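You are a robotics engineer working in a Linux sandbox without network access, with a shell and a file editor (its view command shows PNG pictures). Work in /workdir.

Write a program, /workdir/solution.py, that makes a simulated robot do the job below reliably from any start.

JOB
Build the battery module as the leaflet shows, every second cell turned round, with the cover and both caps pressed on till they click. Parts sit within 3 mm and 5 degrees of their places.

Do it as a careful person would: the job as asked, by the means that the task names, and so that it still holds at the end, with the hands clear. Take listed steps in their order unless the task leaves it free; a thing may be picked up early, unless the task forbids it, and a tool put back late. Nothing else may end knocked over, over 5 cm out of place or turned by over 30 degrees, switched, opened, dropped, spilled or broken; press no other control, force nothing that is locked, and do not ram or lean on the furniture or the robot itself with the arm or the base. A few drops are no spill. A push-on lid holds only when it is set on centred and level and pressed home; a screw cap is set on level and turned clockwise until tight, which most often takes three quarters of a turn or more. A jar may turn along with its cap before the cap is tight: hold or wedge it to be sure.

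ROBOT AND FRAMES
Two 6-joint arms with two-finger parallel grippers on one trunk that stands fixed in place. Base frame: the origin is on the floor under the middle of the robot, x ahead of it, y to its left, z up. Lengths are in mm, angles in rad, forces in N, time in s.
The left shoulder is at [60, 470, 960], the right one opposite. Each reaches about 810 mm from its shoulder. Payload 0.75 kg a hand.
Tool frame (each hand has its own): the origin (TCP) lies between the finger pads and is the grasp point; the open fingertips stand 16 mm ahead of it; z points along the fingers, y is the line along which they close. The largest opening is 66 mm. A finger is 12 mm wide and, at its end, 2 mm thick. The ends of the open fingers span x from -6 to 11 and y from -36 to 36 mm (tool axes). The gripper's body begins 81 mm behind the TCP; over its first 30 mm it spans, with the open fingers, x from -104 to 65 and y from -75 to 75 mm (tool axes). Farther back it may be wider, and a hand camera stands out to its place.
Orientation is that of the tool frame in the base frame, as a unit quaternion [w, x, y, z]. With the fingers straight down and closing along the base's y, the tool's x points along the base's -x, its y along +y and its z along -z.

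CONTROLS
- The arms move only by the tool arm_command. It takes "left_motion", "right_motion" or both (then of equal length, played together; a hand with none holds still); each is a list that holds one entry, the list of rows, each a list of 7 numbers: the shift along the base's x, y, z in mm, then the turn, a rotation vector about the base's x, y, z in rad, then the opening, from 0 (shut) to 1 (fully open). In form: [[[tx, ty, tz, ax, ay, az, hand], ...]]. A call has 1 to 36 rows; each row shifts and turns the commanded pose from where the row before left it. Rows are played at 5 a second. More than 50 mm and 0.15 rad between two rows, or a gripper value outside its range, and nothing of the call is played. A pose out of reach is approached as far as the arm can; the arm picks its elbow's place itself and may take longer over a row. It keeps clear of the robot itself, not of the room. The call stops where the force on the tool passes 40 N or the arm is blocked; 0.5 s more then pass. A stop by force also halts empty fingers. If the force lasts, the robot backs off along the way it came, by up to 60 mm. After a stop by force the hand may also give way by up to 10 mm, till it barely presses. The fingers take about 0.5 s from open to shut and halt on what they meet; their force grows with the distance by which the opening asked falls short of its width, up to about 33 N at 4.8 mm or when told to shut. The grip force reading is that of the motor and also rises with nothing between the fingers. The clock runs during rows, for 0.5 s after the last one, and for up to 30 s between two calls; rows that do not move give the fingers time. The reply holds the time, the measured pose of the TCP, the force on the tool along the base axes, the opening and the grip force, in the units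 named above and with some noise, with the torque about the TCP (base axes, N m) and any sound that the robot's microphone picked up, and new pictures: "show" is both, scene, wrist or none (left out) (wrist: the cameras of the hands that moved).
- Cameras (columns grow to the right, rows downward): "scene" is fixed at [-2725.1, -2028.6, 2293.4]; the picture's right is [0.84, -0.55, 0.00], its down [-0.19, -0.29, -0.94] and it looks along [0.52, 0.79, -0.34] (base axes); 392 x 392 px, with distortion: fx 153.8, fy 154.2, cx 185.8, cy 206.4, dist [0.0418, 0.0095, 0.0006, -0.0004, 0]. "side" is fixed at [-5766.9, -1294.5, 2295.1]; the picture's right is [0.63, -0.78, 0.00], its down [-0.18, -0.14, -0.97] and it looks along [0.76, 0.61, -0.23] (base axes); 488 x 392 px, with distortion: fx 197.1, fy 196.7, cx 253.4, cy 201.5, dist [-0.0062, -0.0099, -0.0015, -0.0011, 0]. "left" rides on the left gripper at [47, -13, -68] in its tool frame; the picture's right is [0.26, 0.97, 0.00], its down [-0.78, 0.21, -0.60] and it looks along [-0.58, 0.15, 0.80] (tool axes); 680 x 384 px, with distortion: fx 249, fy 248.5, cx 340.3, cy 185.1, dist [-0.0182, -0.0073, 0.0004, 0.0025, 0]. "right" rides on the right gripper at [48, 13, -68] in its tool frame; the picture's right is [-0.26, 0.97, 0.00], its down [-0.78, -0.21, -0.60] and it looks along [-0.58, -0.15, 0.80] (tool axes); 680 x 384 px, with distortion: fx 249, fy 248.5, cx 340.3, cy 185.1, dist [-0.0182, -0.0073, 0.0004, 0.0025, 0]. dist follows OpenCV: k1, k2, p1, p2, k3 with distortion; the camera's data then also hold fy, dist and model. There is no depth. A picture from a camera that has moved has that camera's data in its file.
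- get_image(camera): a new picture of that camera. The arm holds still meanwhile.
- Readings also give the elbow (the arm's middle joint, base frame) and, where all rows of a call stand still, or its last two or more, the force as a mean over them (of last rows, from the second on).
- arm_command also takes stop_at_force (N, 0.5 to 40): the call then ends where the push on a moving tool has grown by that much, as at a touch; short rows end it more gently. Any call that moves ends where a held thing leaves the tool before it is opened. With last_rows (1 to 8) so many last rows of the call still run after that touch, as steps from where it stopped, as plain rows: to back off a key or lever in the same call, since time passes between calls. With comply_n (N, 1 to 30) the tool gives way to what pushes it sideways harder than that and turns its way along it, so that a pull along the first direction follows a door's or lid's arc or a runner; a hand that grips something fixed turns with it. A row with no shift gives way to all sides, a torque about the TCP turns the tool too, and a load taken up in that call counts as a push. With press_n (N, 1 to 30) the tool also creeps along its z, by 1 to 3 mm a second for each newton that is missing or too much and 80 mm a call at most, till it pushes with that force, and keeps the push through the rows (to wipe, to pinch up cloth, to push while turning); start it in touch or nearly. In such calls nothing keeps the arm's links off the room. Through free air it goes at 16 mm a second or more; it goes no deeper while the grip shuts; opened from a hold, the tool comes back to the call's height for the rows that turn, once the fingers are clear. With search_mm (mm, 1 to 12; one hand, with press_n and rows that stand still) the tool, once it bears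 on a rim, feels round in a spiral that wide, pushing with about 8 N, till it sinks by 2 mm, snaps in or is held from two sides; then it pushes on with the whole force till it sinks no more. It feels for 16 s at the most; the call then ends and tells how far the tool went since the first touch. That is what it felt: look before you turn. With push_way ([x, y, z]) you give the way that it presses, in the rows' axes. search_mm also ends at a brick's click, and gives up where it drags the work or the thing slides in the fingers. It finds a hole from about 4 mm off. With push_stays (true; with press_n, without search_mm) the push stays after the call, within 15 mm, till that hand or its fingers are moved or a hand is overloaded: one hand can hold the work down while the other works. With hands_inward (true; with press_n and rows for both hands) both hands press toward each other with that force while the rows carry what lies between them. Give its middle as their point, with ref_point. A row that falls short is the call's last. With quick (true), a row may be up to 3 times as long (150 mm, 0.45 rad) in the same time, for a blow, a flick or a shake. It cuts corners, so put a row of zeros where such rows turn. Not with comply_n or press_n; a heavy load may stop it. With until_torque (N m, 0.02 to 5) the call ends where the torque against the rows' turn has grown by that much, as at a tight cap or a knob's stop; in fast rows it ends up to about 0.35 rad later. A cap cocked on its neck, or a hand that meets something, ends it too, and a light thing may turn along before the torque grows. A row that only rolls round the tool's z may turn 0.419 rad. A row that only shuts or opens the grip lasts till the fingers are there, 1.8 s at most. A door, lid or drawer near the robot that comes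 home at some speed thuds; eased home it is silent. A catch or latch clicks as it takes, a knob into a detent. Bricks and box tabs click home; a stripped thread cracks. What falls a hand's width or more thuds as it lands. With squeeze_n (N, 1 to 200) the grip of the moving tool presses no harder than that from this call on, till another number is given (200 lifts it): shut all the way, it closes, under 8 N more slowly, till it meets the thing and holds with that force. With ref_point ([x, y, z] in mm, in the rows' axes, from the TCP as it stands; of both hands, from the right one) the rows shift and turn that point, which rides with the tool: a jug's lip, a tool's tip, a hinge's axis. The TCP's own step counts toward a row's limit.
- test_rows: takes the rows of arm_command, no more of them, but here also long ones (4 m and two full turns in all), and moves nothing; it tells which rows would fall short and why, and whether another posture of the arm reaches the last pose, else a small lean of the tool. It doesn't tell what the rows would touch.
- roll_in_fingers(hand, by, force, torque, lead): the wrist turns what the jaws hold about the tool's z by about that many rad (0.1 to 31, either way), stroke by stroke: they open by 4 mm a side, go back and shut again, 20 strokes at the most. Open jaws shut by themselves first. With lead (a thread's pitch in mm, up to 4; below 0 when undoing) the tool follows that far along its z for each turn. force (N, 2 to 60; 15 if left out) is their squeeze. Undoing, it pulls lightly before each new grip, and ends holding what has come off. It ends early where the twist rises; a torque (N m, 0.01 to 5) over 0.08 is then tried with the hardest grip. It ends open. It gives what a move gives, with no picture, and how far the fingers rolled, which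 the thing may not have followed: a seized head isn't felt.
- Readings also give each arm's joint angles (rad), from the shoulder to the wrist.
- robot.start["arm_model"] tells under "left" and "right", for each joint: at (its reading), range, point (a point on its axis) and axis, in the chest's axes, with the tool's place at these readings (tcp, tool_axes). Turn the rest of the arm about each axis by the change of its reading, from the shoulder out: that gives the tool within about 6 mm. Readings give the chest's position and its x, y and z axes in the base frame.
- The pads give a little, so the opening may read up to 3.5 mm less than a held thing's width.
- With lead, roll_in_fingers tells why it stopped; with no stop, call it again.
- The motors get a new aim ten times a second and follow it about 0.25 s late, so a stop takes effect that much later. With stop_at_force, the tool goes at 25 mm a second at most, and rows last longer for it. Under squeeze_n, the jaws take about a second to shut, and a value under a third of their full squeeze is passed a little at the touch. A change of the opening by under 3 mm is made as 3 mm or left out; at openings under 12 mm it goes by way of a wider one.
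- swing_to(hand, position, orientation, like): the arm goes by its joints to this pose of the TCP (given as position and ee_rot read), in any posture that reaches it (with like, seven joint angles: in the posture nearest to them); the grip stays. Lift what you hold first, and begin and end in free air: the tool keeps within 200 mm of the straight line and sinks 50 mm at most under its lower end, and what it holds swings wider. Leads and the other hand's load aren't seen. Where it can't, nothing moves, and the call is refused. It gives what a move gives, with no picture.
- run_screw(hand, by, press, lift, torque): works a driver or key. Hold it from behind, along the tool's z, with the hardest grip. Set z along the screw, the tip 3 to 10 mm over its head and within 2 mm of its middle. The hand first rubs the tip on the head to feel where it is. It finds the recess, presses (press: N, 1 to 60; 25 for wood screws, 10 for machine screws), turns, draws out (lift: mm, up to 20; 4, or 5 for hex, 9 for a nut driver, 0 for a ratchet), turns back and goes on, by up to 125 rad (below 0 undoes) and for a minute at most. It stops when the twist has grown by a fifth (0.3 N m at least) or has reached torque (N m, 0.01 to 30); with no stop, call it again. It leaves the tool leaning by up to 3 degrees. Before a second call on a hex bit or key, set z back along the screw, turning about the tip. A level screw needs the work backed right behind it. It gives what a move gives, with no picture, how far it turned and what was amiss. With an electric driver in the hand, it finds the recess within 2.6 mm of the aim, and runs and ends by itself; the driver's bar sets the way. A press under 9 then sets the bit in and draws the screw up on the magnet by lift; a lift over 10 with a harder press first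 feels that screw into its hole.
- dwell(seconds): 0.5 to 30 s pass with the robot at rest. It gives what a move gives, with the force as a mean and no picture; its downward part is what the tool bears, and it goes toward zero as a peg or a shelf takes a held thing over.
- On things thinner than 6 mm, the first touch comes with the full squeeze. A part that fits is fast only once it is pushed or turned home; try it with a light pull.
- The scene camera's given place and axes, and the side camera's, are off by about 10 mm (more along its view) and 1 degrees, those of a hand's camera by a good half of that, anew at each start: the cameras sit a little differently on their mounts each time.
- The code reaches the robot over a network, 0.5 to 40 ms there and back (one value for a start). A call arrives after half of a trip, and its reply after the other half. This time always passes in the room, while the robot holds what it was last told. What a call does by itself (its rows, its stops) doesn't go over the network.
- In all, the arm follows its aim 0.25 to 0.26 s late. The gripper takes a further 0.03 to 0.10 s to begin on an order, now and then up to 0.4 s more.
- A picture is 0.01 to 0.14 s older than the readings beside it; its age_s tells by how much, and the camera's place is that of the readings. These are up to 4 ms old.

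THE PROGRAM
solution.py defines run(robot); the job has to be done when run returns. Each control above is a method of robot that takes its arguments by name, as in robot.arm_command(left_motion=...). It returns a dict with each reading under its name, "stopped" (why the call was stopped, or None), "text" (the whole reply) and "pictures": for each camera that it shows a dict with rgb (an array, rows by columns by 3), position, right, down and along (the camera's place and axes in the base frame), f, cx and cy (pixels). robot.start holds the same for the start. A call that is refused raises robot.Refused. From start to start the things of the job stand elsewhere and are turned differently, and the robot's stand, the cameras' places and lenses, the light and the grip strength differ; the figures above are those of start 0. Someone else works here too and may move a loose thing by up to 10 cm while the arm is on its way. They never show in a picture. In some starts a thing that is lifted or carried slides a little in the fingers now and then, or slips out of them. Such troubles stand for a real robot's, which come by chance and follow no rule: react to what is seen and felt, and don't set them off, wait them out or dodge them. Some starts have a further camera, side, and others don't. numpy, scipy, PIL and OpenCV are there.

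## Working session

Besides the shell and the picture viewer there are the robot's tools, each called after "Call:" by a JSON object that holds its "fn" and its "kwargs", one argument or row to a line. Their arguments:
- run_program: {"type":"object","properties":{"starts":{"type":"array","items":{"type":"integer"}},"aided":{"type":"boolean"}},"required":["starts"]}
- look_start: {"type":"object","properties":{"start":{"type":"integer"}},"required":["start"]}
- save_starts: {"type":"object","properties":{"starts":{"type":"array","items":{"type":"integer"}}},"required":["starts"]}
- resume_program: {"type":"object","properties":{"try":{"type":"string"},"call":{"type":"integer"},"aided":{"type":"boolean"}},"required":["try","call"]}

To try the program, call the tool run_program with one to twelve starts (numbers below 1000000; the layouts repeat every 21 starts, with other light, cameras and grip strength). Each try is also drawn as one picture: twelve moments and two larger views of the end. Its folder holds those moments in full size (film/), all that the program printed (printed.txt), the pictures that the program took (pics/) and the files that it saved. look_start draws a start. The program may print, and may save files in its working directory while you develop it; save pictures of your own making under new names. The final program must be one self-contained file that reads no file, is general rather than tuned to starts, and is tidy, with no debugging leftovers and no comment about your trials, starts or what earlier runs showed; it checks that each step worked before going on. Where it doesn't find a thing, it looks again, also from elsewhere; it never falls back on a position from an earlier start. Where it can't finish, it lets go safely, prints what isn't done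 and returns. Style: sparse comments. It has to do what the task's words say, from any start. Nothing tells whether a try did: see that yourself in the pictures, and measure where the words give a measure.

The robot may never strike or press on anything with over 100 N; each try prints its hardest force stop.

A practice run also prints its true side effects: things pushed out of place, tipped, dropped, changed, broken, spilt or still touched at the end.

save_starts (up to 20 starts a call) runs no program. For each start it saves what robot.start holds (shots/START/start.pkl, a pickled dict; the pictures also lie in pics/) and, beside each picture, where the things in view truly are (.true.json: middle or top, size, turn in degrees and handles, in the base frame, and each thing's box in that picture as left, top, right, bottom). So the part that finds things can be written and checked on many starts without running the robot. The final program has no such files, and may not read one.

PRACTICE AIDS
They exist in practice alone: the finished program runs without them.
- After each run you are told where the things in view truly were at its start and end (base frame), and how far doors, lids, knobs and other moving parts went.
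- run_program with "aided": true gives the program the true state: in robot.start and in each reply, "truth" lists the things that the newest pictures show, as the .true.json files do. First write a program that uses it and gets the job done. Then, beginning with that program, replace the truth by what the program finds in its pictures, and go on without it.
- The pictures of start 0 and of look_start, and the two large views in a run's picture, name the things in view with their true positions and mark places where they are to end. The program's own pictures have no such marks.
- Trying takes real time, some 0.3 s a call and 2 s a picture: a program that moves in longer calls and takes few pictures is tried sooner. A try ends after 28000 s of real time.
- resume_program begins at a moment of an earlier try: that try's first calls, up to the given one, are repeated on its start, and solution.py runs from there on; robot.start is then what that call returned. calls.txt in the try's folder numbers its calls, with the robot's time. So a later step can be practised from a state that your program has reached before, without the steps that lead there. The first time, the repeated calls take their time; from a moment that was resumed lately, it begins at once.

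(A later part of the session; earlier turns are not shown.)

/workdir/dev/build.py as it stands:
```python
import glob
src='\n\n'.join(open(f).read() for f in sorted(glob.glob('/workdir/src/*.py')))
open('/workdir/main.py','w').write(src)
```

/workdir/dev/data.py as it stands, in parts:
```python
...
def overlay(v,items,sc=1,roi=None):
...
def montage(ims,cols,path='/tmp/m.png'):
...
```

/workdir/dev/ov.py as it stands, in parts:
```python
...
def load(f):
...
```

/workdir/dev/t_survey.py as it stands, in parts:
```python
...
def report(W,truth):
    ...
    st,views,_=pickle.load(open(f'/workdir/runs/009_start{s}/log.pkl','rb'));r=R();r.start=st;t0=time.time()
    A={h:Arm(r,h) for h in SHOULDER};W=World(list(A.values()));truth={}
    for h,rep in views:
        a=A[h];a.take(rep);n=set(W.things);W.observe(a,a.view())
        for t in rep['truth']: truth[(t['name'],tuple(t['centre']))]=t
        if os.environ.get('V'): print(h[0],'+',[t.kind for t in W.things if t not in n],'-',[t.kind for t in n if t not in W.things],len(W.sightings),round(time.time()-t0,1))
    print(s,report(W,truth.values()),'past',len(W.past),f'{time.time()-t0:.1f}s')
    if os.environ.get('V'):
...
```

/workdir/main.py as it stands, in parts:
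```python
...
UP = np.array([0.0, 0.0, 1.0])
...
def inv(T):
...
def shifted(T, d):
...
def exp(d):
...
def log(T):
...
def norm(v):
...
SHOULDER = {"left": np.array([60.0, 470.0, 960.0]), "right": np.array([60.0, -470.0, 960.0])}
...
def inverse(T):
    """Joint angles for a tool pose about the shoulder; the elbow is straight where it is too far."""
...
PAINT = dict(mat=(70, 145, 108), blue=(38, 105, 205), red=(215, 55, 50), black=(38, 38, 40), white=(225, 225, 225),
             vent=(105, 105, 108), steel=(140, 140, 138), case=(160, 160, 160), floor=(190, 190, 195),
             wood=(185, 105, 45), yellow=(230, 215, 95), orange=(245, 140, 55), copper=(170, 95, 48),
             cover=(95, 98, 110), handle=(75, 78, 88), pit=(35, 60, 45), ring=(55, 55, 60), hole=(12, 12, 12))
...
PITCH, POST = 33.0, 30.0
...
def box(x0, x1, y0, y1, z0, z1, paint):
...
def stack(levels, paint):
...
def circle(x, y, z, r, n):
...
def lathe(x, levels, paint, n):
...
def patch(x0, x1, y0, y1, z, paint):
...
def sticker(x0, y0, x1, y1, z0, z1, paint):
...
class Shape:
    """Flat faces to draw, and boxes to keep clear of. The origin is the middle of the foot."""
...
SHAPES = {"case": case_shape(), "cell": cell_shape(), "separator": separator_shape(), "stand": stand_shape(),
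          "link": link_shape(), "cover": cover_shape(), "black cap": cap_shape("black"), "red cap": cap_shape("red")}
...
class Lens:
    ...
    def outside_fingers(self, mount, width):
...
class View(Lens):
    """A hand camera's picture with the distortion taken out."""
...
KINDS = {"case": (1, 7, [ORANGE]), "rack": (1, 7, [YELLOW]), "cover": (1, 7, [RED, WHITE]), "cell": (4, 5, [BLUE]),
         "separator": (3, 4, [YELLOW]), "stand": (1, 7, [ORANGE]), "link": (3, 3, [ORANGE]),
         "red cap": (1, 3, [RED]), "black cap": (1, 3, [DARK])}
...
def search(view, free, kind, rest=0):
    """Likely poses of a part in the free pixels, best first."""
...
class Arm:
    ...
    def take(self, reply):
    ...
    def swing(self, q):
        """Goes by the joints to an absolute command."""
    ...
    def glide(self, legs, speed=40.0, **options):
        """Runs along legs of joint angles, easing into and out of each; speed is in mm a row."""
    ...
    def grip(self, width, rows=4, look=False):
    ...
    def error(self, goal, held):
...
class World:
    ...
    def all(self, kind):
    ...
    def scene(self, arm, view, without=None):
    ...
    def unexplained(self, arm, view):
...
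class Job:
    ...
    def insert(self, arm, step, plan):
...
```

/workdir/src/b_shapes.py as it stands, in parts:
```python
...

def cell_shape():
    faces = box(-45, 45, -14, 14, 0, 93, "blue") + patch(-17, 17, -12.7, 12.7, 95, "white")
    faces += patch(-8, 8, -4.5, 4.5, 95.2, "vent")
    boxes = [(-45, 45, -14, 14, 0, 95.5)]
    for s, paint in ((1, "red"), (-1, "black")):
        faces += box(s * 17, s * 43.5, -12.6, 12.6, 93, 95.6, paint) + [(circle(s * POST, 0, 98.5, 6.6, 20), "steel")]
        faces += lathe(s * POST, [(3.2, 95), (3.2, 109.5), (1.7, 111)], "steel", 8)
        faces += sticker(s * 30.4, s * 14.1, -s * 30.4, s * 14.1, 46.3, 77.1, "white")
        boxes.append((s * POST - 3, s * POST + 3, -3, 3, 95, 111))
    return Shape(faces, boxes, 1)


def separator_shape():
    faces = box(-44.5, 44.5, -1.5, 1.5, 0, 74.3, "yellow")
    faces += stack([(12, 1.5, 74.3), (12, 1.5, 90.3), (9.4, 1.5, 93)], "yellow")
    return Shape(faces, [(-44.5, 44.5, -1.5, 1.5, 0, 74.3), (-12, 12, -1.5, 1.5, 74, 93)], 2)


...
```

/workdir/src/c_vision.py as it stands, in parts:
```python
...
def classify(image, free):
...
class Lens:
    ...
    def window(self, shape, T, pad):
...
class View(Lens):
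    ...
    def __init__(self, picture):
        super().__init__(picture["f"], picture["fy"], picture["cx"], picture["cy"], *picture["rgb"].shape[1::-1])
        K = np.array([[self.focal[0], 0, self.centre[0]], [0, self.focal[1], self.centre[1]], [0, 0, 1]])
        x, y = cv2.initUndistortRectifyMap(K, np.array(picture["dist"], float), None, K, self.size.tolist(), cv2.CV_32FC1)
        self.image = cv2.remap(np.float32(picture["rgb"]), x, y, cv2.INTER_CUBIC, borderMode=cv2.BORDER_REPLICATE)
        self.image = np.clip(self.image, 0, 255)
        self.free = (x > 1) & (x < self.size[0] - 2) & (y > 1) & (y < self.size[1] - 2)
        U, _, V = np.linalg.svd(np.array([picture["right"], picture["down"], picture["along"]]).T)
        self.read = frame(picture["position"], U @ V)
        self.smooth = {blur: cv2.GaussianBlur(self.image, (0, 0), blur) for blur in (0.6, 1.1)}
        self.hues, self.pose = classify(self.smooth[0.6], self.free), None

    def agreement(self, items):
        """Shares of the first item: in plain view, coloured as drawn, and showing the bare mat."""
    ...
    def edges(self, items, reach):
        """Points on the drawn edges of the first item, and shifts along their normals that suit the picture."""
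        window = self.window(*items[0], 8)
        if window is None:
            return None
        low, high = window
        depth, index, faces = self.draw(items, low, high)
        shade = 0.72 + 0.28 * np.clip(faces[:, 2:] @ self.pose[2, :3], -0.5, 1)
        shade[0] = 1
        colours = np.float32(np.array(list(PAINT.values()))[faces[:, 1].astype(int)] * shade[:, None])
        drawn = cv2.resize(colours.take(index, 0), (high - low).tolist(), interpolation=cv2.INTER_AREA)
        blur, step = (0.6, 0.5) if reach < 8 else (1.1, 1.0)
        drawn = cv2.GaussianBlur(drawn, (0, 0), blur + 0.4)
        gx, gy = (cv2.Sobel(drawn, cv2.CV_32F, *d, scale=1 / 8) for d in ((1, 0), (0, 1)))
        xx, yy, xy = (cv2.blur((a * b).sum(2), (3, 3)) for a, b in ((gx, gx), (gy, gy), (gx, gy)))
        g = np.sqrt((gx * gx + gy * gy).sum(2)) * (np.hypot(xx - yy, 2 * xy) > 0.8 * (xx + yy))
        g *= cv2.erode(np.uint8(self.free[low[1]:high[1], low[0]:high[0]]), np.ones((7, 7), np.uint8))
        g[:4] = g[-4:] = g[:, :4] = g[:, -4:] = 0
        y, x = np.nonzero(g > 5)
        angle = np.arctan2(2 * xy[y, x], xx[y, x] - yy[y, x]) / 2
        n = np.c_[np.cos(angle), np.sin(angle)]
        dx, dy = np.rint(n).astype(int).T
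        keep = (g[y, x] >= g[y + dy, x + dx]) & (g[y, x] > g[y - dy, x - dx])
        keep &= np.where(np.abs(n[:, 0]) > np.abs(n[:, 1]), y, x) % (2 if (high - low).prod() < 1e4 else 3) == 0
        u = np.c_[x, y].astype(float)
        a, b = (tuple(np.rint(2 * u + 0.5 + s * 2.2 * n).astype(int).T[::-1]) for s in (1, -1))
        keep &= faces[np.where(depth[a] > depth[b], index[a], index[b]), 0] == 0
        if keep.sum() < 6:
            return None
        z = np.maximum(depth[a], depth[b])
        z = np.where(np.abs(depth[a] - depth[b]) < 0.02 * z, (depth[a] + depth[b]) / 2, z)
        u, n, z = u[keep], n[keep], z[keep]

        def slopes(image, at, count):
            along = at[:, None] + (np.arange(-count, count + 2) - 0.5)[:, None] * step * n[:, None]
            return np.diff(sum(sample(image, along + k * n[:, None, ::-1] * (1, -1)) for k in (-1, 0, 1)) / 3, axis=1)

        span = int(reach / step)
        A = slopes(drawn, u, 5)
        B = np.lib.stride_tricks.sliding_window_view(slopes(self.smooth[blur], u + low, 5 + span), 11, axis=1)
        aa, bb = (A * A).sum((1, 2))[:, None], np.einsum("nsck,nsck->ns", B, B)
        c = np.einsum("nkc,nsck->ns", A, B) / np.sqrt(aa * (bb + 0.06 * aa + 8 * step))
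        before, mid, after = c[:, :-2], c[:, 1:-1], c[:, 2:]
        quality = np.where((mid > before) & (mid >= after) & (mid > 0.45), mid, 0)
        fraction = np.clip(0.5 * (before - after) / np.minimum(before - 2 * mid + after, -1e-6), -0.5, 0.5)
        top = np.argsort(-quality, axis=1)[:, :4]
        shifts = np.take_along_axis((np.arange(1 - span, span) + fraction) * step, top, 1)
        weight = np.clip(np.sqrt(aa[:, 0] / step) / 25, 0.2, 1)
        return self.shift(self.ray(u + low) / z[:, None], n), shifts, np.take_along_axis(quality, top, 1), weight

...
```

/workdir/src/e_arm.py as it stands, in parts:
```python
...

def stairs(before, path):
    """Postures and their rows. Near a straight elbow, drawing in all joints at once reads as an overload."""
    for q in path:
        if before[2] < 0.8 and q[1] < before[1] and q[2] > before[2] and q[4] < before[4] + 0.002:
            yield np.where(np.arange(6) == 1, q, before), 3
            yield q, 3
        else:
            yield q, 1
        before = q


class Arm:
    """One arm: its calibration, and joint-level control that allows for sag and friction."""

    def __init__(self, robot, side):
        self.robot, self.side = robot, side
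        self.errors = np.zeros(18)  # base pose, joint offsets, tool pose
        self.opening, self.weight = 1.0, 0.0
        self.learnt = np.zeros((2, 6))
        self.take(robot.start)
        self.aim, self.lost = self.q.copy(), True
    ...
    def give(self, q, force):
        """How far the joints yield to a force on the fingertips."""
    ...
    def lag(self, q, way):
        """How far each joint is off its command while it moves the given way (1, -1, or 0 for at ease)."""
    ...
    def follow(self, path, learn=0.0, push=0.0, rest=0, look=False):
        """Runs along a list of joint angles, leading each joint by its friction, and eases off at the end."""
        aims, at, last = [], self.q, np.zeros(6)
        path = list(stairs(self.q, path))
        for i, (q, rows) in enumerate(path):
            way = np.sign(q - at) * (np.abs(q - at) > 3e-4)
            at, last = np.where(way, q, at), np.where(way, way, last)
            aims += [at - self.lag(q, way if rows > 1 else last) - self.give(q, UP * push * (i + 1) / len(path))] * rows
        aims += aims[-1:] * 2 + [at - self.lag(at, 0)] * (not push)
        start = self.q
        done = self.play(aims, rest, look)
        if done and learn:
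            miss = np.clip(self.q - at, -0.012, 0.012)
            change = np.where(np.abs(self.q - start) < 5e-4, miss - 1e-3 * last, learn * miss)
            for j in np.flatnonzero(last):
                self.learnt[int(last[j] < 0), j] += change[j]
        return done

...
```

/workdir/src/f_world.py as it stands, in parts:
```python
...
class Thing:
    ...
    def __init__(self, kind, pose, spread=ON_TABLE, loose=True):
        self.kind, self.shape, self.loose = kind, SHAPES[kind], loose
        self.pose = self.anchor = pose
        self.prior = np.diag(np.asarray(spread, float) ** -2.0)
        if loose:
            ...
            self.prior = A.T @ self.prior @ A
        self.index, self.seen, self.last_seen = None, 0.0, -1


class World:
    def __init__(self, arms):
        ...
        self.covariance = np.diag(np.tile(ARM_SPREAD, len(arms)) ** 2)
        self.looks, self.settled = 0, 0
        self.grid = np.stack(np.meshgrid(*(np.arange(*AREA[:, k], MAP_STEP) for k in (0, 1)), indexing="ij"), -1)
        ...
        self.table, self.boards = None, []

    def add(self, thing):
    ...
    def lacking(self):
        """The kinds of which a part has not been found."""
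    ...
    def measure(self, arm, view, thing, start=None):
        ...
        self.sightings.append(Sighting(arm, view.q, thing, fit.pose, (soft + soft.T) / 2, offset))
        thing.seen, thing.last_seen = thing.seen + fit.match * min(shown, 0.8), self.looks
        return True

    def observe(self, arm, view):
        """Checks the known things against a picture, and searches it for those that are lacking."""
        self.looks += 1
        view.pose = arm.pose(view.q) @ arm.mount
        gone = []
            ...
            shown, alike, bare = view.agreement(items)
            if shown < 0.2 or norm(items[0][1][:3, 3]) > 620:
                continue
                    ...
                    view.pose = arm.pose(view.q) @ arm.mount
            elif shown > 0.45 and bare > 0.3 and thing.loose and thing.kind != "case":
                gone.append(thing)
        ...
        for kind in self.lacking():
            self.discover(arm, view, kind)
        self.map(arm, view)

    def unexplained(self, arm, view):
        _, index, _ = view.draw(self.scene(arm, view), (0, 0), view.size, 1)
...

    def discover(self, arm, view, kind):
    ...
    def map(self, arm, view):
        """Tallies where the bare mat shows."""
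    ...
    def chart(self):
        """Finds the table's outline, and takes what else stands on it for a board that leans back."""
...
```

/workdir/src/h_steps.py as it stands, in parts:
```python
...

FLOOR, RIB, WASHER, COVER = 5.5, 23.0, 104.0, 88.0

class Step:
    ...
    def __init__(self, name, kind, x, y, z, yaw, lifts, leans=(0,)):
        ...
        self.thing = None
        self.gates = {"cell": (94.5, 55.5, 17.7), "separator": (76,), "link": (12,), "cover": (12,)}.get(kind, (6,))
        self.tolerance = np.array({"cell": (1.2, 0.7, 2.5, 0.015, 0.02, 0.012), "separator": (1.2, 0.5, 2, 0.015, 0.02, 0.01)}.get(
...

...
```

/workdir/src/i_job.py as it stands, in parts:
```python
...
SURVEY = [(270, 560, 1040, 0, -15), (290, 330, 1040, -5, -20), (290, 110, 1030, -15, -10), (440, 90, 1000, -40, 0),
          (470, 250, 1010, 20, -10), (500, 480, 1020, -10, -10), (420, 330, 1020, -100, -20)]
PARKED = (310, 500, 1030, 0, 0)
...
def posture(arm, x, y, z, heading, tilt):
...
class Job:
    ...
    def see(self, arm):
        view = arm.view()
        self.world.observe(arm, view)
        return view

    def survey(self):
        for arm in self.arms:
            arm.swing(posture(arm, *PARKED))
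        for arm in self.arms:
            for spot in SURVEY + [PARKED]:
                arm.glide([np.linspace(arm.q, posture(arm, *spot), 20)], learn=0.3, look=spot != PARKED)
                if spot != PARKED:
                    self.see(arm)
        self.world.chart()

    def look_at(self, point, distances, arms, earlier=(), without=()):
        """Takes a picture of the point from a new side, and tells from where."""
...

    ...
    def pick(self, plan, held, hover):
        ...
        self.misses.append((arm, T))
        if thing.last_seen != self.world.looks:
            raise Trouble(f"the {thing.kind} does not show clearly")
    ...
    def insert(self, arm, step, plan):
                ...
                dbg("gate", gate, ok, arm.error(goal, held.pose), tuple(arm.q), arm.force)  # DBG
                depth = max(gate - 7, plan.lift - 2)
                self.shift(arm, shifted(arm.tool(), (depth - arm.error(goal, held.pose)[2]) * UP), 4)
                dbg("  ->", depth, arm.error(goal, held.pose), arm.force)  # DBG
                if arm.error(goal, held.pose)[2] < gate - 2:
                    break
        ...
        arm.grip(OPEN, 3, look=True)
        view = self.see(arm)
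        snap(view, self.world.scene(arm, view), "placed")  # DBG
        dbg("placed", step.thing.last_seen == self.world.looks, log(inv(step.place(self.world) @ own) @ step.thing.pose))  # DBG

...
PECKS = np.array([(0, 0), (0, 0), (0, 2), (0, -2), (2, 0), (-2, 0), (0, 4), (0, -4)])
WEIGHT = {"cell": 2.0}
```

```bash
cd /workdir; cat >> dev/data.py <<'EOF'
import json,glob
def picture(path):
    d=json.load(open(path[:-4]+'.json'));d['rgb']=np.array(Image.open(path).convert('RGB'));return d
def ck(pattern):
    import main
    return pickle.load(open(sorted(glob.glob('/workdir/runs/'+pattern))[-1],'rb'))[1]
def view_of(job,path):
    arm=job.arms['right' in path.split('/')[-1]];v=View(picture(path));v.free&=v.outside_fingers(arm.mount,66)
    v.q=inverse(shifted(v.read@inv(arm.told_mount),-SHOULDER[arm.side]));v.pose=arm.pose(v.q)@arm.mount;return arm,v
EOF
cat > /tmp/t1.py <<'EOF'
import sys;sys.path.insert(0,'/workdir/dev')
from data import *
job=ck('015_start4/ck/0018*');W=job.world
print([(t.kind,t.pose[:2,3].round()) for t in W.things],[(t.kind,t.pose[:2,3].round()) for t in W.past])
for n in (17,22,25):
    arm,v=view_of(job,f'/workdir/runs/015_start4/pics/0{n}_right.png')
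    for q,pose in search(v,W.unexplained(arm,v),'rack'):
        fit=v.fit(SHAPES['rack'],inv(v.pose)@pose,np.diag([10,10,5,.03,.03,.1])**2,W.scene(arm,v),(10,5,3))
        print(n,round(q,2),pose[:3,3],fit and (fit.match,fit.hits))
    h=v.hues
    if n==25: 
        pal=np.uint8([(0,160,0),(0,0,255),(255,0,0),(255,128,0),(255,255,0),(0,0,0),(128,128,128),(255,255,255)])
        montage([pal[h][::-1,::-1],overlay(v,W.scene(arm,v))],2)
EOF
python3 /tmp/t1.py
```

```text
[('cell', array([482., 251.])), ('red cap', array([471., 384.])), ('black cap', array([417., 288.])), ('cell', array([363., 108.])), ('cell', array([562., 136.])), ('cell', array([350., -72.])), ('case', array([506., -99.])), ('link', array([ 665., -484.])), ('link', array([ 456., -416.])), ('cover', array([ 646., -344.])), ('link', array([ 412., -165.]))] []
17 0.86 [ 459.1 -340.   740. ] (np.float64(0.9249839968899816), np.int64(276))
17 0.73 [ 465.4 -400.2  740. ] (np.float64(0.5655118854102477), np.int64(187))
17 0.72 [ 450.7 -279.1  740. ] (np.float64(0.5352462549579267), np.int64(172))
22 0.79 [ 452.8 -279.1  740. ] (np.float64(0.6647619047619048), np.int64(349))
22 0.79 [ 457. -340.  740.] (np.float64(0.9219507798772449), np.int64(508))
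22 0.73 [ 464.7 -396.   740. ] (np.float64(0.8583775832399199), np.int64(291))
25 0.93 [ 457.  -337.9  740. ] (np.float64(0.9005681818181818), np.int64(317))
25 0.72 [ 450.7 -279.1  740. ] (np.float64(0.5722103995270118), np.int64(194))
25 0.67 [ 461.9 -396.   740. ] (np.float64(0.5744741049721104), np.int64(197))
```

```bash
cd /workdir
python3 - <<'EOF'
import re
def sub(f,a,b,n=1):
    s=open(f).read();assert s.count(a)>=1,(f,a);open(f,'w').write(s.replace(a,b,n))
open('/workdir/dev/ed.py','w').write('''def sub(f,a,b,n=1):
    f='/workdir/src/'+f if '/' not in f else f
    s=open(f).read();assert s.count(a)>=1,(f,a);open(f,'w').write(s.replace(a,b,n))
def between(f,a,b,new):
    f='/workdir/src/'+f if '/' not in f else f
    s=open(f).read();i=s.index(a);j=s.index(b,i+1) if b else len(s);open(f,'w').write(s[:i]+new+s[j:])
''')
EOF
python3 - <<'EOF'
import sys;sys.path.insert(0,'/workdir/dev')
from ed import *
sub('c_vision.py','''        window = self.window(*items[0], 8)
''','''        window = self.window(*items[0], 12)
''')
sub('c_vision.py','''        shade[0] = 1
        colours = np.float32(np.array(list(PAINT.values()))[faces[:, 1].astype(int)] * shade[:, None])
        drawn = cv2.resize(colours.take(index, 0), (high - low).tolist(), interpolation=cv2.INTER_AREA)
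''','''        colours = np.float32(np.c_[np.array(list(PAINT.values()))[faces[:, 1].astype(int)] * shade[:, None], 0 * shade])
        colours[0] = 0, 0, 0, 1
        drawn = cv2.resize(colours.take(index, 0), (high - low).tolist(), interpolation=cv2.INTER_AREA)
        area = np.s_[low[1]:high[1], low[0]:high[0]]
        beside = cv2.erode(np.float32((drawn[..., 3] > 0.99) & self.free[area]), np.ones((min(reach, 12) + 3,) * 2))[..., None]
        ground = cv2.blur(np.dstack([self.image[area] * beside, beside]), (25, 25)) + 0.01 * np.float32([*PAINT["mat"], 1])
        drawn = drawn[..., :3] + drawn[..., 3:] * ground[..., :3] / ground[..., 3:]
''')
sub('c_vision.py','np.uint8(self.free[low[1]:high[1], low[0]:high[0]]), np.ones((7, 7)','np.uint8(self.free[area]), np.ones((7, 7)')
EOF
python3 dev/build.py
cat > /tmp/t2.py <<'EOF'
import sys;sys.path.insert(0,'/workdir/dev')
from ov import *
SLIP=np.diag([3,.6,3,.025,.1,.025])**2
for f in sorted(glob.glob('/workdir/runs/015_start*/ov/*grip.pkl')):
    v,it,d=load(f)
    fit=v.fit(it[0][0],it[0][1],np.diag([3,1,3,.03,.1,.03])**2,it[1:],(12,6,3,3))
    e=log(inv(it[0][1])@fit.pose)
    print(f[14:],d['items'][0][0],'%.2f'%fit.match,fit.hits,e[:3],np.degrees(e[3:]))
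EOF
python3 /tmp/t2.py; cd dev; python3 t_survey.py 4 8 9 10 14 19
```

```text
015_start13/ov/0026_grip.pkl cell 0.78 393 [-0.32  0.12 -0.04] [0.06 0.2  0.04]
015_start13/ov/0029_grip.pkl cell 0.77 387 [-0.54 -0.01 -0.12] [-0.02  0.33  0.07]
015_start13/ov/0043_grip.pkl cell 0.80 404 [-0.5  -0.02 -0.14] [-0.03  0.32  0.08]
015_start13/ov/0056_grip.pkl cell 0.83 398 [ 0.1  -0.02 -0.03] [-0.02 -0.05  0.  ]
015_start13/ov/0057_grip.pkl cell 0.82 384 [ 0.14 -0.22 -0.06] [-0.13 -0.07 -0.  ]
015_start13/ov/0069_grip.pkl cell 0.67 328 [ 2.31 -0.61 -1.15] [-0.22 -0.84  0.37]
015_start13/ov/0070_grip.pkl cell 0.67 327 [-0.49  0.66  0.1 ] [ 0.37  0.25 -0.14]
015_start13/ov/0087_grip.pkl cell 0.69 335 [ 0.08  0.16 -0.01] [ 0.1  -0.04  0.01]
015_start13/ov/0100_grip.pkl cell 0.78 372 [ 0.04  0.12 -0.07] [ 0.07 -0.04 -0.03]
015_start13/ov/0101_grip.pkl cell 0.78 370 [0.03 0.1  0.03] [ 0.06 -0.02  0.04]
015_start13/ov/0115_grip.pkl cell 0.64 322 [-0.23 -0.07 -0.1 ] [-0.05  0.08  0.06]
015_start13/ov/0116_grip.pkl cell 0.60 299 [-0.13 -0.03 -0.11] [0.01 0.02 0.07]
015_start13/ov/0128_grip.pkl cell 0.65 308 [-0.02 -0.16 -0.03] [-0.09  0.    0.02]
015_start13/ov/0141_grip.pkl cell 0.78 382 [-0.07  0.38  0.02] [ 0.23  0.05 -0.06]
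015_start4/ov/0027_grip.pkl cell 0.81 477 [-0.07 -0.04  0.01] [-0.02  0.04  0.01]
015_start4/ov/0030_grip.pkl cell 0.78 456 [-0.15  0.04 -0.05] [0.02 0.1  0.03]
015_start4/ov/0048_grip.pkl cell 0.81 491 [-0.11  0.04  0.02] [0.02 0.07 0.  ]
015_start4/ov/0063_grip.pkl cell 0.73 423 [-0.03 -0.15 -0.02] [-0.1   0.03 -0.01]
015_start8/ov/0025_grip.pkl cell 0.74 351 [-0.03 -0.29 -0.01] [-0.17  0.02  0.01]
015_start8/ov/0026_grip.pkl cell 0.76 347 [-0.02 -0.09  0.03] [-0.05  0.01  0.01]
015_start8/ov/0045_grip.pkl cell 0.76 348 [-0.23 -0.35  0.08] [-0.22  0.13 -0.  ]
015_start8/ov/0060_grip.pkl cell 0.87 427 [-0.12 -0.15 -0.04] [-0.09  0.07 -0.  ]
015_start8/ov/0063_grip.pkl cell 0.78 386 [-0.15 -0.06 -0.04] [-0.04  0.09  0.01]
015_start8/ov/0081_grip.pkl cell 0.79 397 [-0.01 -0.18 -0.04] [-0.11  0.   -0.  ]
015_start8/ov/0095_grip.pkl cell 0.64 251 [ 0.26  0.16 -0.  ] [ 0.11 -0.1  -0.06]
015_start8/ov/0099_grip.pkl cell 0.59 233 [-1.1   0.38  0.54] [0.36 0.18 0.17]
015_start8/ov/0113_grip.pkl cell 0.78 379 [0.08 0.14 0.  ] [ 0.08 -0.05  0.01]
015_start8/ov/0114_grip.pkl cell 0.80 387 [0.05 0.06 0.  ] [ 0.04 -0.03 -0.01]
015_start8/ov/0129_grip.pkl cell 0.78 388 [0.07 0.02 0.03] [ 0.01 -0.05  0.02]
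015_start8/ov/0142_grip.pkl cell 0.59 234 [0.14 0.01 0.02] [-0.01 -0.05  0.02]
015_start8/ov/0144_grip.pkl cell 0.59 228 [1.55 0.05 0.33] [-0.05 -0.35  0.03]
015_start8/ov/0159_grip.pkl cell 0.56 291 [-0.15  0.13 -0.02] [0.11 0.08 0.07]
015_start8/ov/0160_grip.pkl cell 0.64 318 [-0.07  0.09 -0.05] [ 0.02  0.02 -0.06]
015_start8/ov/0180_grip.pkl cell 0.56 285 [-0.55  0.78 -0.17] [ 0.44  0.2  -0.01]
015_start8/ov/0193_grip.pkl separator 0.69 99 [-0.5   0.12 -0.07] [0.07 0.14 0.12]
015_start8/ov/0194_grip.pkl separator 0.51 73 [ 1.55  0.02 -0.12] [ 0.07 -0.84 -0.24]
4 found 10 miss [('separator', array([ 448., -280.])), ('link', array([ 742., -471.])), ('separator', array([ 455., -339.])), ('separator', array([ 463., -399.])), ('stand', array([ 455., -339.]))] extra [('link', array([ 456., -415.]), np.float64(0.4))] maxerr 1.7 rms 0.82 yaw 0.4 minseen 0.4 past 0 5.6s
8 found 15 miss [] extra [] maxerr 1.4 rms 0.58 yaw 0.7 minseen 1.5 past 1 4.9s
9 found 15 miss [] extra [] maxerr 1.9 rms 0.75 yaw 1.6 minseen 0.8 past 0 4.8s
10 found 15 miss [] extra [] maxerr 1.4 rms 0.53 yaw 0.6 minseen 1.4 past 0 4.5s
14 found 15 miss [] extra [] maxerr 2.1 rms 0.79 yaw 0.5 minseen 1.3 past 0 4.2s
19 found 14 miss [('black cap', array([688., 250.]))] extra [] maxerr 2.2 rms 0.75 yaw 0.6 minseen 1.4 past 3 5.3s
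```

```bash
cd /workdir/dev; python3 ov.py 2 015_start8/ov/0159:170,0,560,384 015_start8/ov/0194:170,0,560,384
```

```text
(no output)
```

View /tmp/m.png

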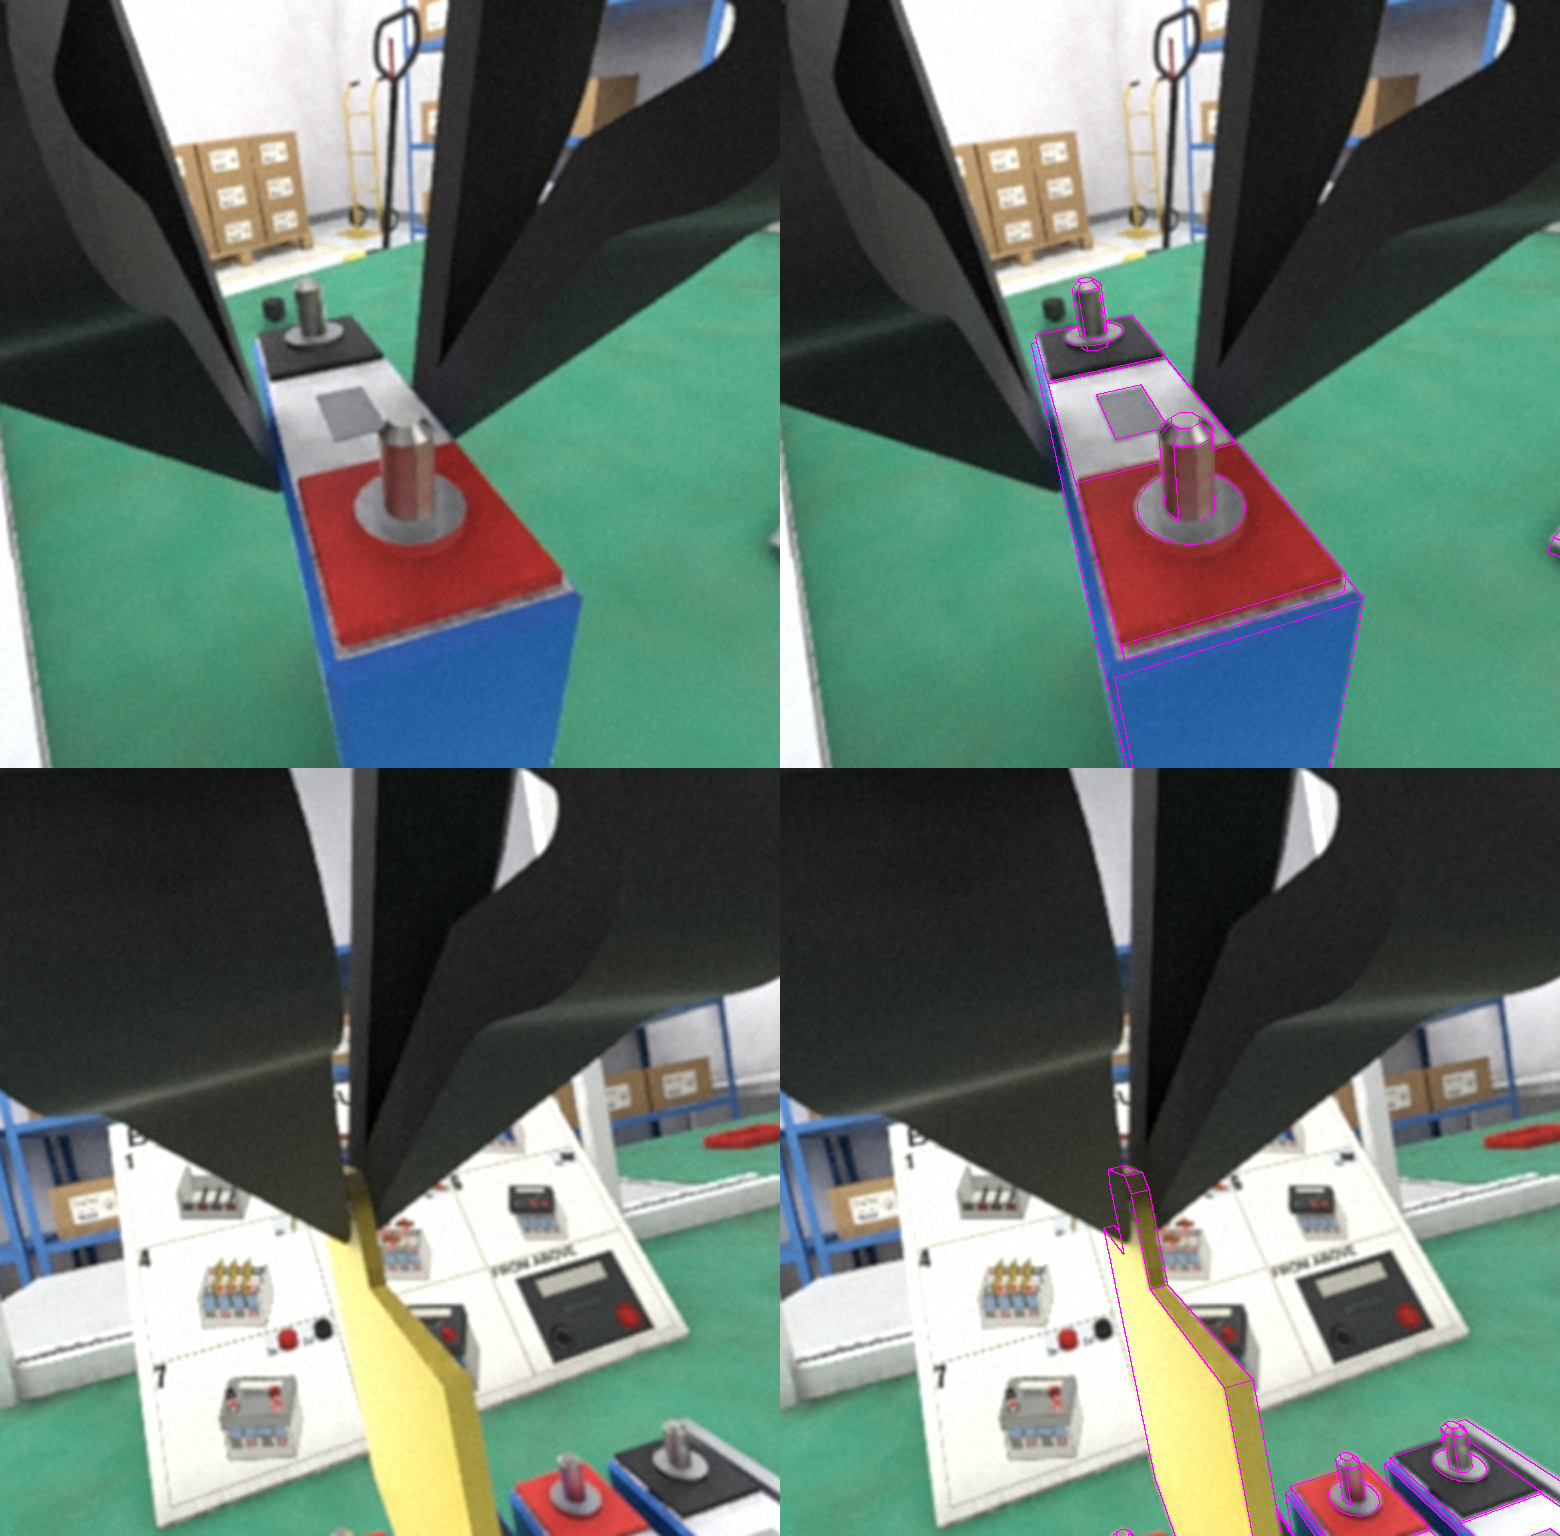

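```bash
cd /workdir; python3 - <<'EOF'
import sys;sys.path.insert(0,'/workdir/dev')
from ed import *
sub('c_vision.py','''        u, n, z = u[keep], n[keep], z[keep]
''','''        crease = (faces[index[a], :2] == faces[index[b], :2]).all(1)[keep, None]
        u, n, z = u[keep], n[keep], z[keep]
''')
sub('c_vision.py','''        before, mid, after = c[:, :-2], c[:, 1:-1], c[:, 2:]
''','''        c = np.where(crease, np.maximum(c, -0.9 * c), c)
        before, mid, after = c[:, :-2], c[:, 1:-1], c[:, 2:]
''')
EOF
python3 dev/build.py
cat > dev/shapefit.py <<'EOF'
from ov import *
def tune(make,P,steps,kind,files,rounds=2):
    data=[]
    for f in files:
        v,it,d=load(f)
        for i,(k,T) in enumerate(d['items']):
            if k==kind and norm(T[:3,3])<330 and v.agreement([it[i]]+it[:i]+it[i+1:])[0]>0.2: data.append([v,T,it[:i]+it[i+1:]])
    data=data[::max(1,len(data)//24)]
    def ev(P,keep=False):
        S=make(**P);tot=[];m=[]
        for d in data:
            v,T,o=d;fit=v.fit(S,T,np.diag([2,2,2,.03,.03,.03])**2,o,(3,3) if keep else (3,))
            if not fit: continue
            if keep: d[1]=fit.pose
            _,s,q,w=v.edges([(S,fit.pose)]+o,3);tot.append(np.average((q*np.exp(-s**2/2/.6**2)).max(1),weights=w));m.append(fit.match)
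        return np.mean(tot),np.mean(m)
    best=ev(P,True);print(len(data),best)
    for r in range(rounds):
        for k,st in steps.items():
            for sg in (1,-1):
                moved=False
                while True:
                    Q={**P,k:round(P[k]+sg*st/(1+r),2)};e=ev(Q)
                    if e[0]>best[0]+2e-4: P,best,moved=Q,e,True
                    else: break
                if moved: break
        best=ev(P,True);print(best,P,flush=True)
    return P
EOF
cat > /tmp/t3.py <<'EOF'
import sys;sys.path.insert(0,'/workdir/dev')
from shapefit import *
def make(top,ch,px,py,pz,b0,b1,by,bz,dr,dz,pr,pt,tr,tz,vx,vy):
    faces=stack([(45,14,0),(45,14,top-ch),(45-ch,14-ch,top)],'blue')+box(-px,px,-py,py,top,pz,'white')+patch(-vx,vx,-vy,vy,pz+.2,'vent')
    for s,paint in ((1,'red'),(-1,'black')):
        faces+=box(s*b0,s*b1,-by,by,pz,bz,paint)+lathe(s*POST,[(dr,bz),(dr,dz-.1)],paint,16)+[(circle(s*POST,0,dz,dr,16),'steel')]
        faces+=lathe(s*POST,[(pr,dz),(pr,pt),(tr,tz)],'steel',8)+sticker(s*30.4,s*14.1,-s*30.4,s*14.1,46.3,77.1,'white')
    return Shape(faces,[(-45,45,-14,14,0,95)],1)
P=dict(top=93.6,ch=1.,px=43.5,py=12.6,pz=94.8,b0=17.,b1=43.,by=12.2,bz=95.6,dr=6.6,dz=98.5,pr=3.2,pt=109.5,tr=1.7,tz=111.,vx=8.,vy=4.5)
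tune(make,P,{k:.3 for k in P},'cell',sorted(glob.glob('/workdir/runs/015_start*/ov/*.pkl')))
EOF
time python3 /tmp/t3.py
```

```text
27 (np.float64(0.6149238305978181), np.float64(0.8152728298800332))
(np.float64(0.6468893082749902), np.float64(0.8604863606978077)) {'top': 93.9, 'ch': 1.6, 'px': 43.5, 'py': 12.6, 'pz': 94.8, 'b0': 17.0, 'b1': 43.3, 'by': 12.2, 'bz': 95.9, 'dr': 6.6, 'dz': 98.8, 'pr': 3.2, 'pt': 109.5, 'tr': 1.7, 'tz': 110.7, 'vx': 8.0, 'vy': 4.5}
(np.float64(0.6639502322828379), np.float64(0.857294269227792)) {'top': 94.05, 'ch': 1.6, 'px': 43.65, 'py': 12.6, 'pz': 95.1, 'b0': 17.0, 'b1': 43.15, 'by': 12.2, 'bz': 96.2, 'dr': 6.6, 'dz': 98.8, 'pr': 3.2, 'pt': 109.5, 'tr': 1.55, 'tz': 110.7, 'vx': 8.0, 'vy': 4.5}
real	1m11.455s
user	1m11.342s
sys	0m0.604s
```

```bash
cd /workdir; python3 - <<'EOF'
import sys;sys.path.insert(0,'/workdir/dev')
from ed import *
between('b_shapes.py','def cell_shape','def separator_shape','''def cell_shape():
    faces = stack([(45, 14, 0), (45, 14, 92.5), (43.5, 12.5, 94)], "blue") + box(-43.6, 43.6, -12.6, 12.6, 94, 95, "white")
    faces += patch(-8, 8, -4.5, 4.5, 95.2, "vent")
    boxes = [(-45, 45, -14, 14, 0, 96)]
    for s, paint in ((1, "red"), (-1, "black")):
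        faces += box(s * 17, s * 43.1, -12.2, 12.2, 95, 96.1, paint) + lathe(s * POST, [(6.6, 96), (6.6, 98.7)], paint, 16)
        faces += [(circle(s * POST, 0, 98.8, 6.6, 16), "steel")]
        faces += lathe(s * POST, [(3.2, 98.8), (3.2, 109.5), (1.6, 110.8)], "steel", 8)
        faces += sticker(s * 30.4, s * 14.1, -s * 30.4, s * 14.1, 46.3, 77.1, "white")
        boxes.append((s * POST - 3, s * POST + 3, -3, 3, 96, 111))
    return Shape(faces, boxes, 1)


''')
between('e_arm.py','def stairs','class Arm','''def stairs(before, path):
    """Postures, and whether each is a stair.

    With the arm nearly straight, the friction of shoulder and elbow turning against each other
    reads as an overload. They take turns there, the rising one first.
    """
    for q in path:
        d = q - before
        if min(q[2], before[2]) < 0.95 and d[1] * d[2] < 0 and min(abs(d[1]), abs(d[2])) > 3e-4:
            half, waiting = before + d / 2, 1 + int(d[2] > 0)
            half[[waiting, 3 - waiting]] = before[waiting], q[3 - waiting]
            half[4] -= (half[1] + half[2] - before[1] - before[2] - (d[1] + d[2]) / 2) * np.cos(q[3])
            yield half, True
            yield q, True
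        else:
            yield q, False
        before = q


''')
between('e_arm.py','        for i, (q, rows) in enumerate(path):','        aims += aims[-1:] * 2','''        for i, (q, stair) in enumerate(path):
            way = np.sign(q - at) * (np.abs(q - at) > 3e-4)
            at, last = np.where(way, q, at), np.where(way, way, last)
            lead = np.where((way == 0) & stair & [0, 1, 1, 0, 0, 0], -0.3 * last, last)
            aims += [at - self.lag(q, lead) - self.give(q, UP * push * (i + 1) / len(path))] * (3 if stair else 1)
''')
sub('i_job.py','WEIGHT = {"cell": 2.0}','WEIGHT = {"cell": 5.0}')
sub('h_steps.py','FLOOR, RIB, WASHER, COVER = 5.5,','FLOOR, RIB, WASHER, COVER = 5.2,')
EOF
python3 dev/build.py
```

```text
(no output)
```

```bash
cd /workdir; python3 - <<'EOF'
import sys;sys.path.insert(0,'/workdir/dev')
from ed import *
sub('c_vision.py','''self.hues, self.pose = classify(self.smooth[0.6], self.free), None''','''self.hues, self.pose, self.measured = classify(self.smooth[0.6], self.free), None, set()''')
sub('f_world.py','''        thing.seen, thing.last_seen = thing.seen + fit.match * min(shown, 0.8), self.looks
''','''        thing.seen += fit.match * min(shown, 0.8)
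        view.measured.add(thing)
''')
sub('f_world.py','self.index, self.seen, self.last_seen = None, 0.0, -1','self.index, self.seen = None, 0.0')
sub('f_world.py','self.looks, self.settled = 0, 0','self.settled = 0')
sub('f_world.py','''    def observe(self, arm, view):
        """Checks the known things against a picture, and searches it for those that are lacking."""
        self.looks += 1
''','''    def observe(self, arm, view, kinds=KINDS):
        """Checks the known things against a picture, and searches it for those that are lacking."""
''')
sub('f_world.py','''            if shown < 0.2 or norm(items[0][1][:3, 3]) > 620:''','''            if shown < 0.2 or norm(items[0][1][:3, 3]) > 620 or thing in view.measured:''')
sub('f_world.py','''elif shown > 0.45 and bare > 0.3 and thing.loose''','''elif shown > 0.45 and (bare > 0.3 or thing.seen < 0.6) and thing.loose''')
sub('f_world.py','''            self.discover(arm, view, kind)
        self.map(arm, view)
''','''            if kind in kinds:
                self.discover(arm, view, kind)
''')
sub('i_job.py','''        self.world.observe(arm, view)
        return view
''','''        self.world.observe(arm, view)
        self.world.map(arm, view)
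        return view
''')
between('i_job.py','    def survey','    def look_at','''    def survey(self):
        views = []
        for arm in self.arms:
            arm.swing(posture(arm, *PARKED))
        for arm in self.arms:
            for spot in SURVEY + [PARKED]:
                arm.glide([np.linspace(arm.q, posture(arm, *spot), 20)], learn=0.3, look=spot != PARKED)
                views += [(arm, arm.view())] if spot != PARKED else []
        self.world.take_stock(views)

''')
sub('f_world.py','''    def unexplained(self''','''    def take_stock(self, views):
        """Searches the pictures for the large parts first, since bits of them can pass for small ones."""
        for kinds in (("case", "rack", "cover", "cell"), KINDS):
            for arm, view in views:
                self.observe(arm, view, kinds)
        for arm, view in views:
            self.map(arm, view)
        self.chart()

    def unexplained(self''')
sub('i_job.py','''        self.see(arm)
        if thing not in self.world.things or''','''        view = self.see(arm)
        if thing not in self.world.things or''')
sub('i_job.py','if thing.last_seen != self.world.looks:','if thing not in view.measured:')
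sub('i_job.py','step.thing.last_seen == self.world.looks','step.thing in view.measured')
sub('/workdir/dev/t_survey.py','''a=A[h];a.take(rep);n=set(W.things);W.observe(a,a.view())''','''a=A[h];a.take(rep);n=set(W.things);vs.append((a,a.view()))''')
sub('/workdir/dev/t_survey.py','truth={}\n','truth={};vs=[]\n')
sub('/workdir/dev/t_survey.py','    print(s,report(','    W.take_stock(vs)\n    print(s,report(')
sub('h_steps.py','"separator": (76,)','"separator": (78.5, 38)')
sub('i_job.py','depth = max(gate - 7, plan.lift - 2)','depth = max(gate - 9, plan.lift - 2)')
sub('i_job.py','if arm.error(goal, held.pose)[2] < gate - 2:','if arm.error(goal, held.pose)[2] < depth + 3:')
EOF
python3 dev/build.py; cd dev; python3 t_survey.py 4 8 9 10 14 19
```

```text
4 found 15 miss [] extra [] maxerr 1.3 rms 0.51 yaw 0.4 minseen 2.2 past 0 5.5s
8 found 15 miss [] extra [] maxerr 1.3 rms 0.52 yaw 0.6 minseen 1.6 past 1 5.2s
9 found 15 miss [] extra [] maxerr 1.4 rms 0.54 yaw 1.4 minseen 0.8 past 0 4.8s
10 found 15 miss [] extra [] maxerr 1.6 rms 0.49 yaw 1.0 minseen 1.5 past 0 4.8s
14 found 15 miss [] extra [] maxerr 1.6 rms 0.62 yaw 0.7 minseen 1.3 past 0 4.4s
19 found 14 miss [('black cap', array([688., 250.]))] extra [] maxerr 1.5 rms 0.53 yaw 179.9 minseen 2.2 past 2 5.3s
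```

Call:
{"fn": "resume_program", "kwargs": {
  "try": "015_start8",
  "call": 184,
  "aided": true
}}

```text
start 8: the program ran to its end; ended at 675 s after 87 calls; force stops 0; side effects: none; picture: runs/016_start8/film.png
truly, at the start (base frame, mm): slim prismatic cell middle [412.0, -11.0, 795.0], turned -15.0 degrees; slim prismatic cell middle [575.0, 108.0, 795.0], turned 70.0 degrees; slim prismatic cell middle [629.0, 236.0, 795.0], turned -98.0 degrees; slim prismatic cell middle [627.0, 345.0, 795.0], turned -74.0 degrees; cell separator middle [570.0, -245.0, 792.0], turned -96.0 degrees; push-on link middle [322.0, -140.0, 748.0], turned -84.0 degrees; cell separator middle [564.0, -305.0, 792.0], turned -96.0 degrees; push-on link middle [534.0, -512.0, 748.0], turned -28.0 degrees; cell separator middle [557.0, -365.0, 792.0], turned -96.0 degrees; push-on link middle [378.0, -391.0, 748.0], turned -12.0 degrees; module cover middle [709.0, -492.0, 765.0], turned 171.0 degrees; black terminal cap middle [440.0, 466.0, 751.0], turned 141.0 degrees; red terminal cap middle [401.0, 245.0, 751.0], turned 134.0 degrees; module case middle [505.0, -50.0, 798.0], turned -90.0 degrees; separator stand middle [564.0, -305.0, 755.0], turned -96.0 degrees
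truly, at the end (base frame, mm): slim prismatic cell middle [505.0, -66.0, 808.0], turned -90.0 degrees; slim prismatic cell middle [505.0, -100.0, 808.0], turned 90.0 degrees; slim prismatic cell middle [504.0, -34.0, 808.0], turned 90.0 degrees; slim prismatic cell middle [505.0, -1.0, 808.0], turned -90.0 degrees; cell separator middle [504.0, -17.0, 819.0], turned -90.0 degrees; push-on link middle [322.0, -140.0, 748.0], turned -84.0 degrees; cell separator middle [505.0, -50.0, 819.0], turned -90.0 degrees; push-on link middle [534.0, -512.0, 748.0], turned -28.0 degrees; cell separator middle [505.0, -84.0, 819.0], turned -90.0 degrees; push-on link middle [378.0, -391.0, 748.0], turned -12.0 degrees; module cover middle [709.0, -492.0, 765.0], turned 171.0 degrees; black terminal cap middle [440.0, 466.0, 751.0], turned 141.0 degrees; red terminal cap middle [401.0, 245.0, 751.0], turned 134.0 degrees; module case middle [505.0, -50.0, 798.0], turned -90.0 degrees; separator stand middle [564.0, -303.0, 755.0], turned -96.0 degrees; leaflet middle [839.0, -92.0, 873.0], turned -85.0 degrees
```

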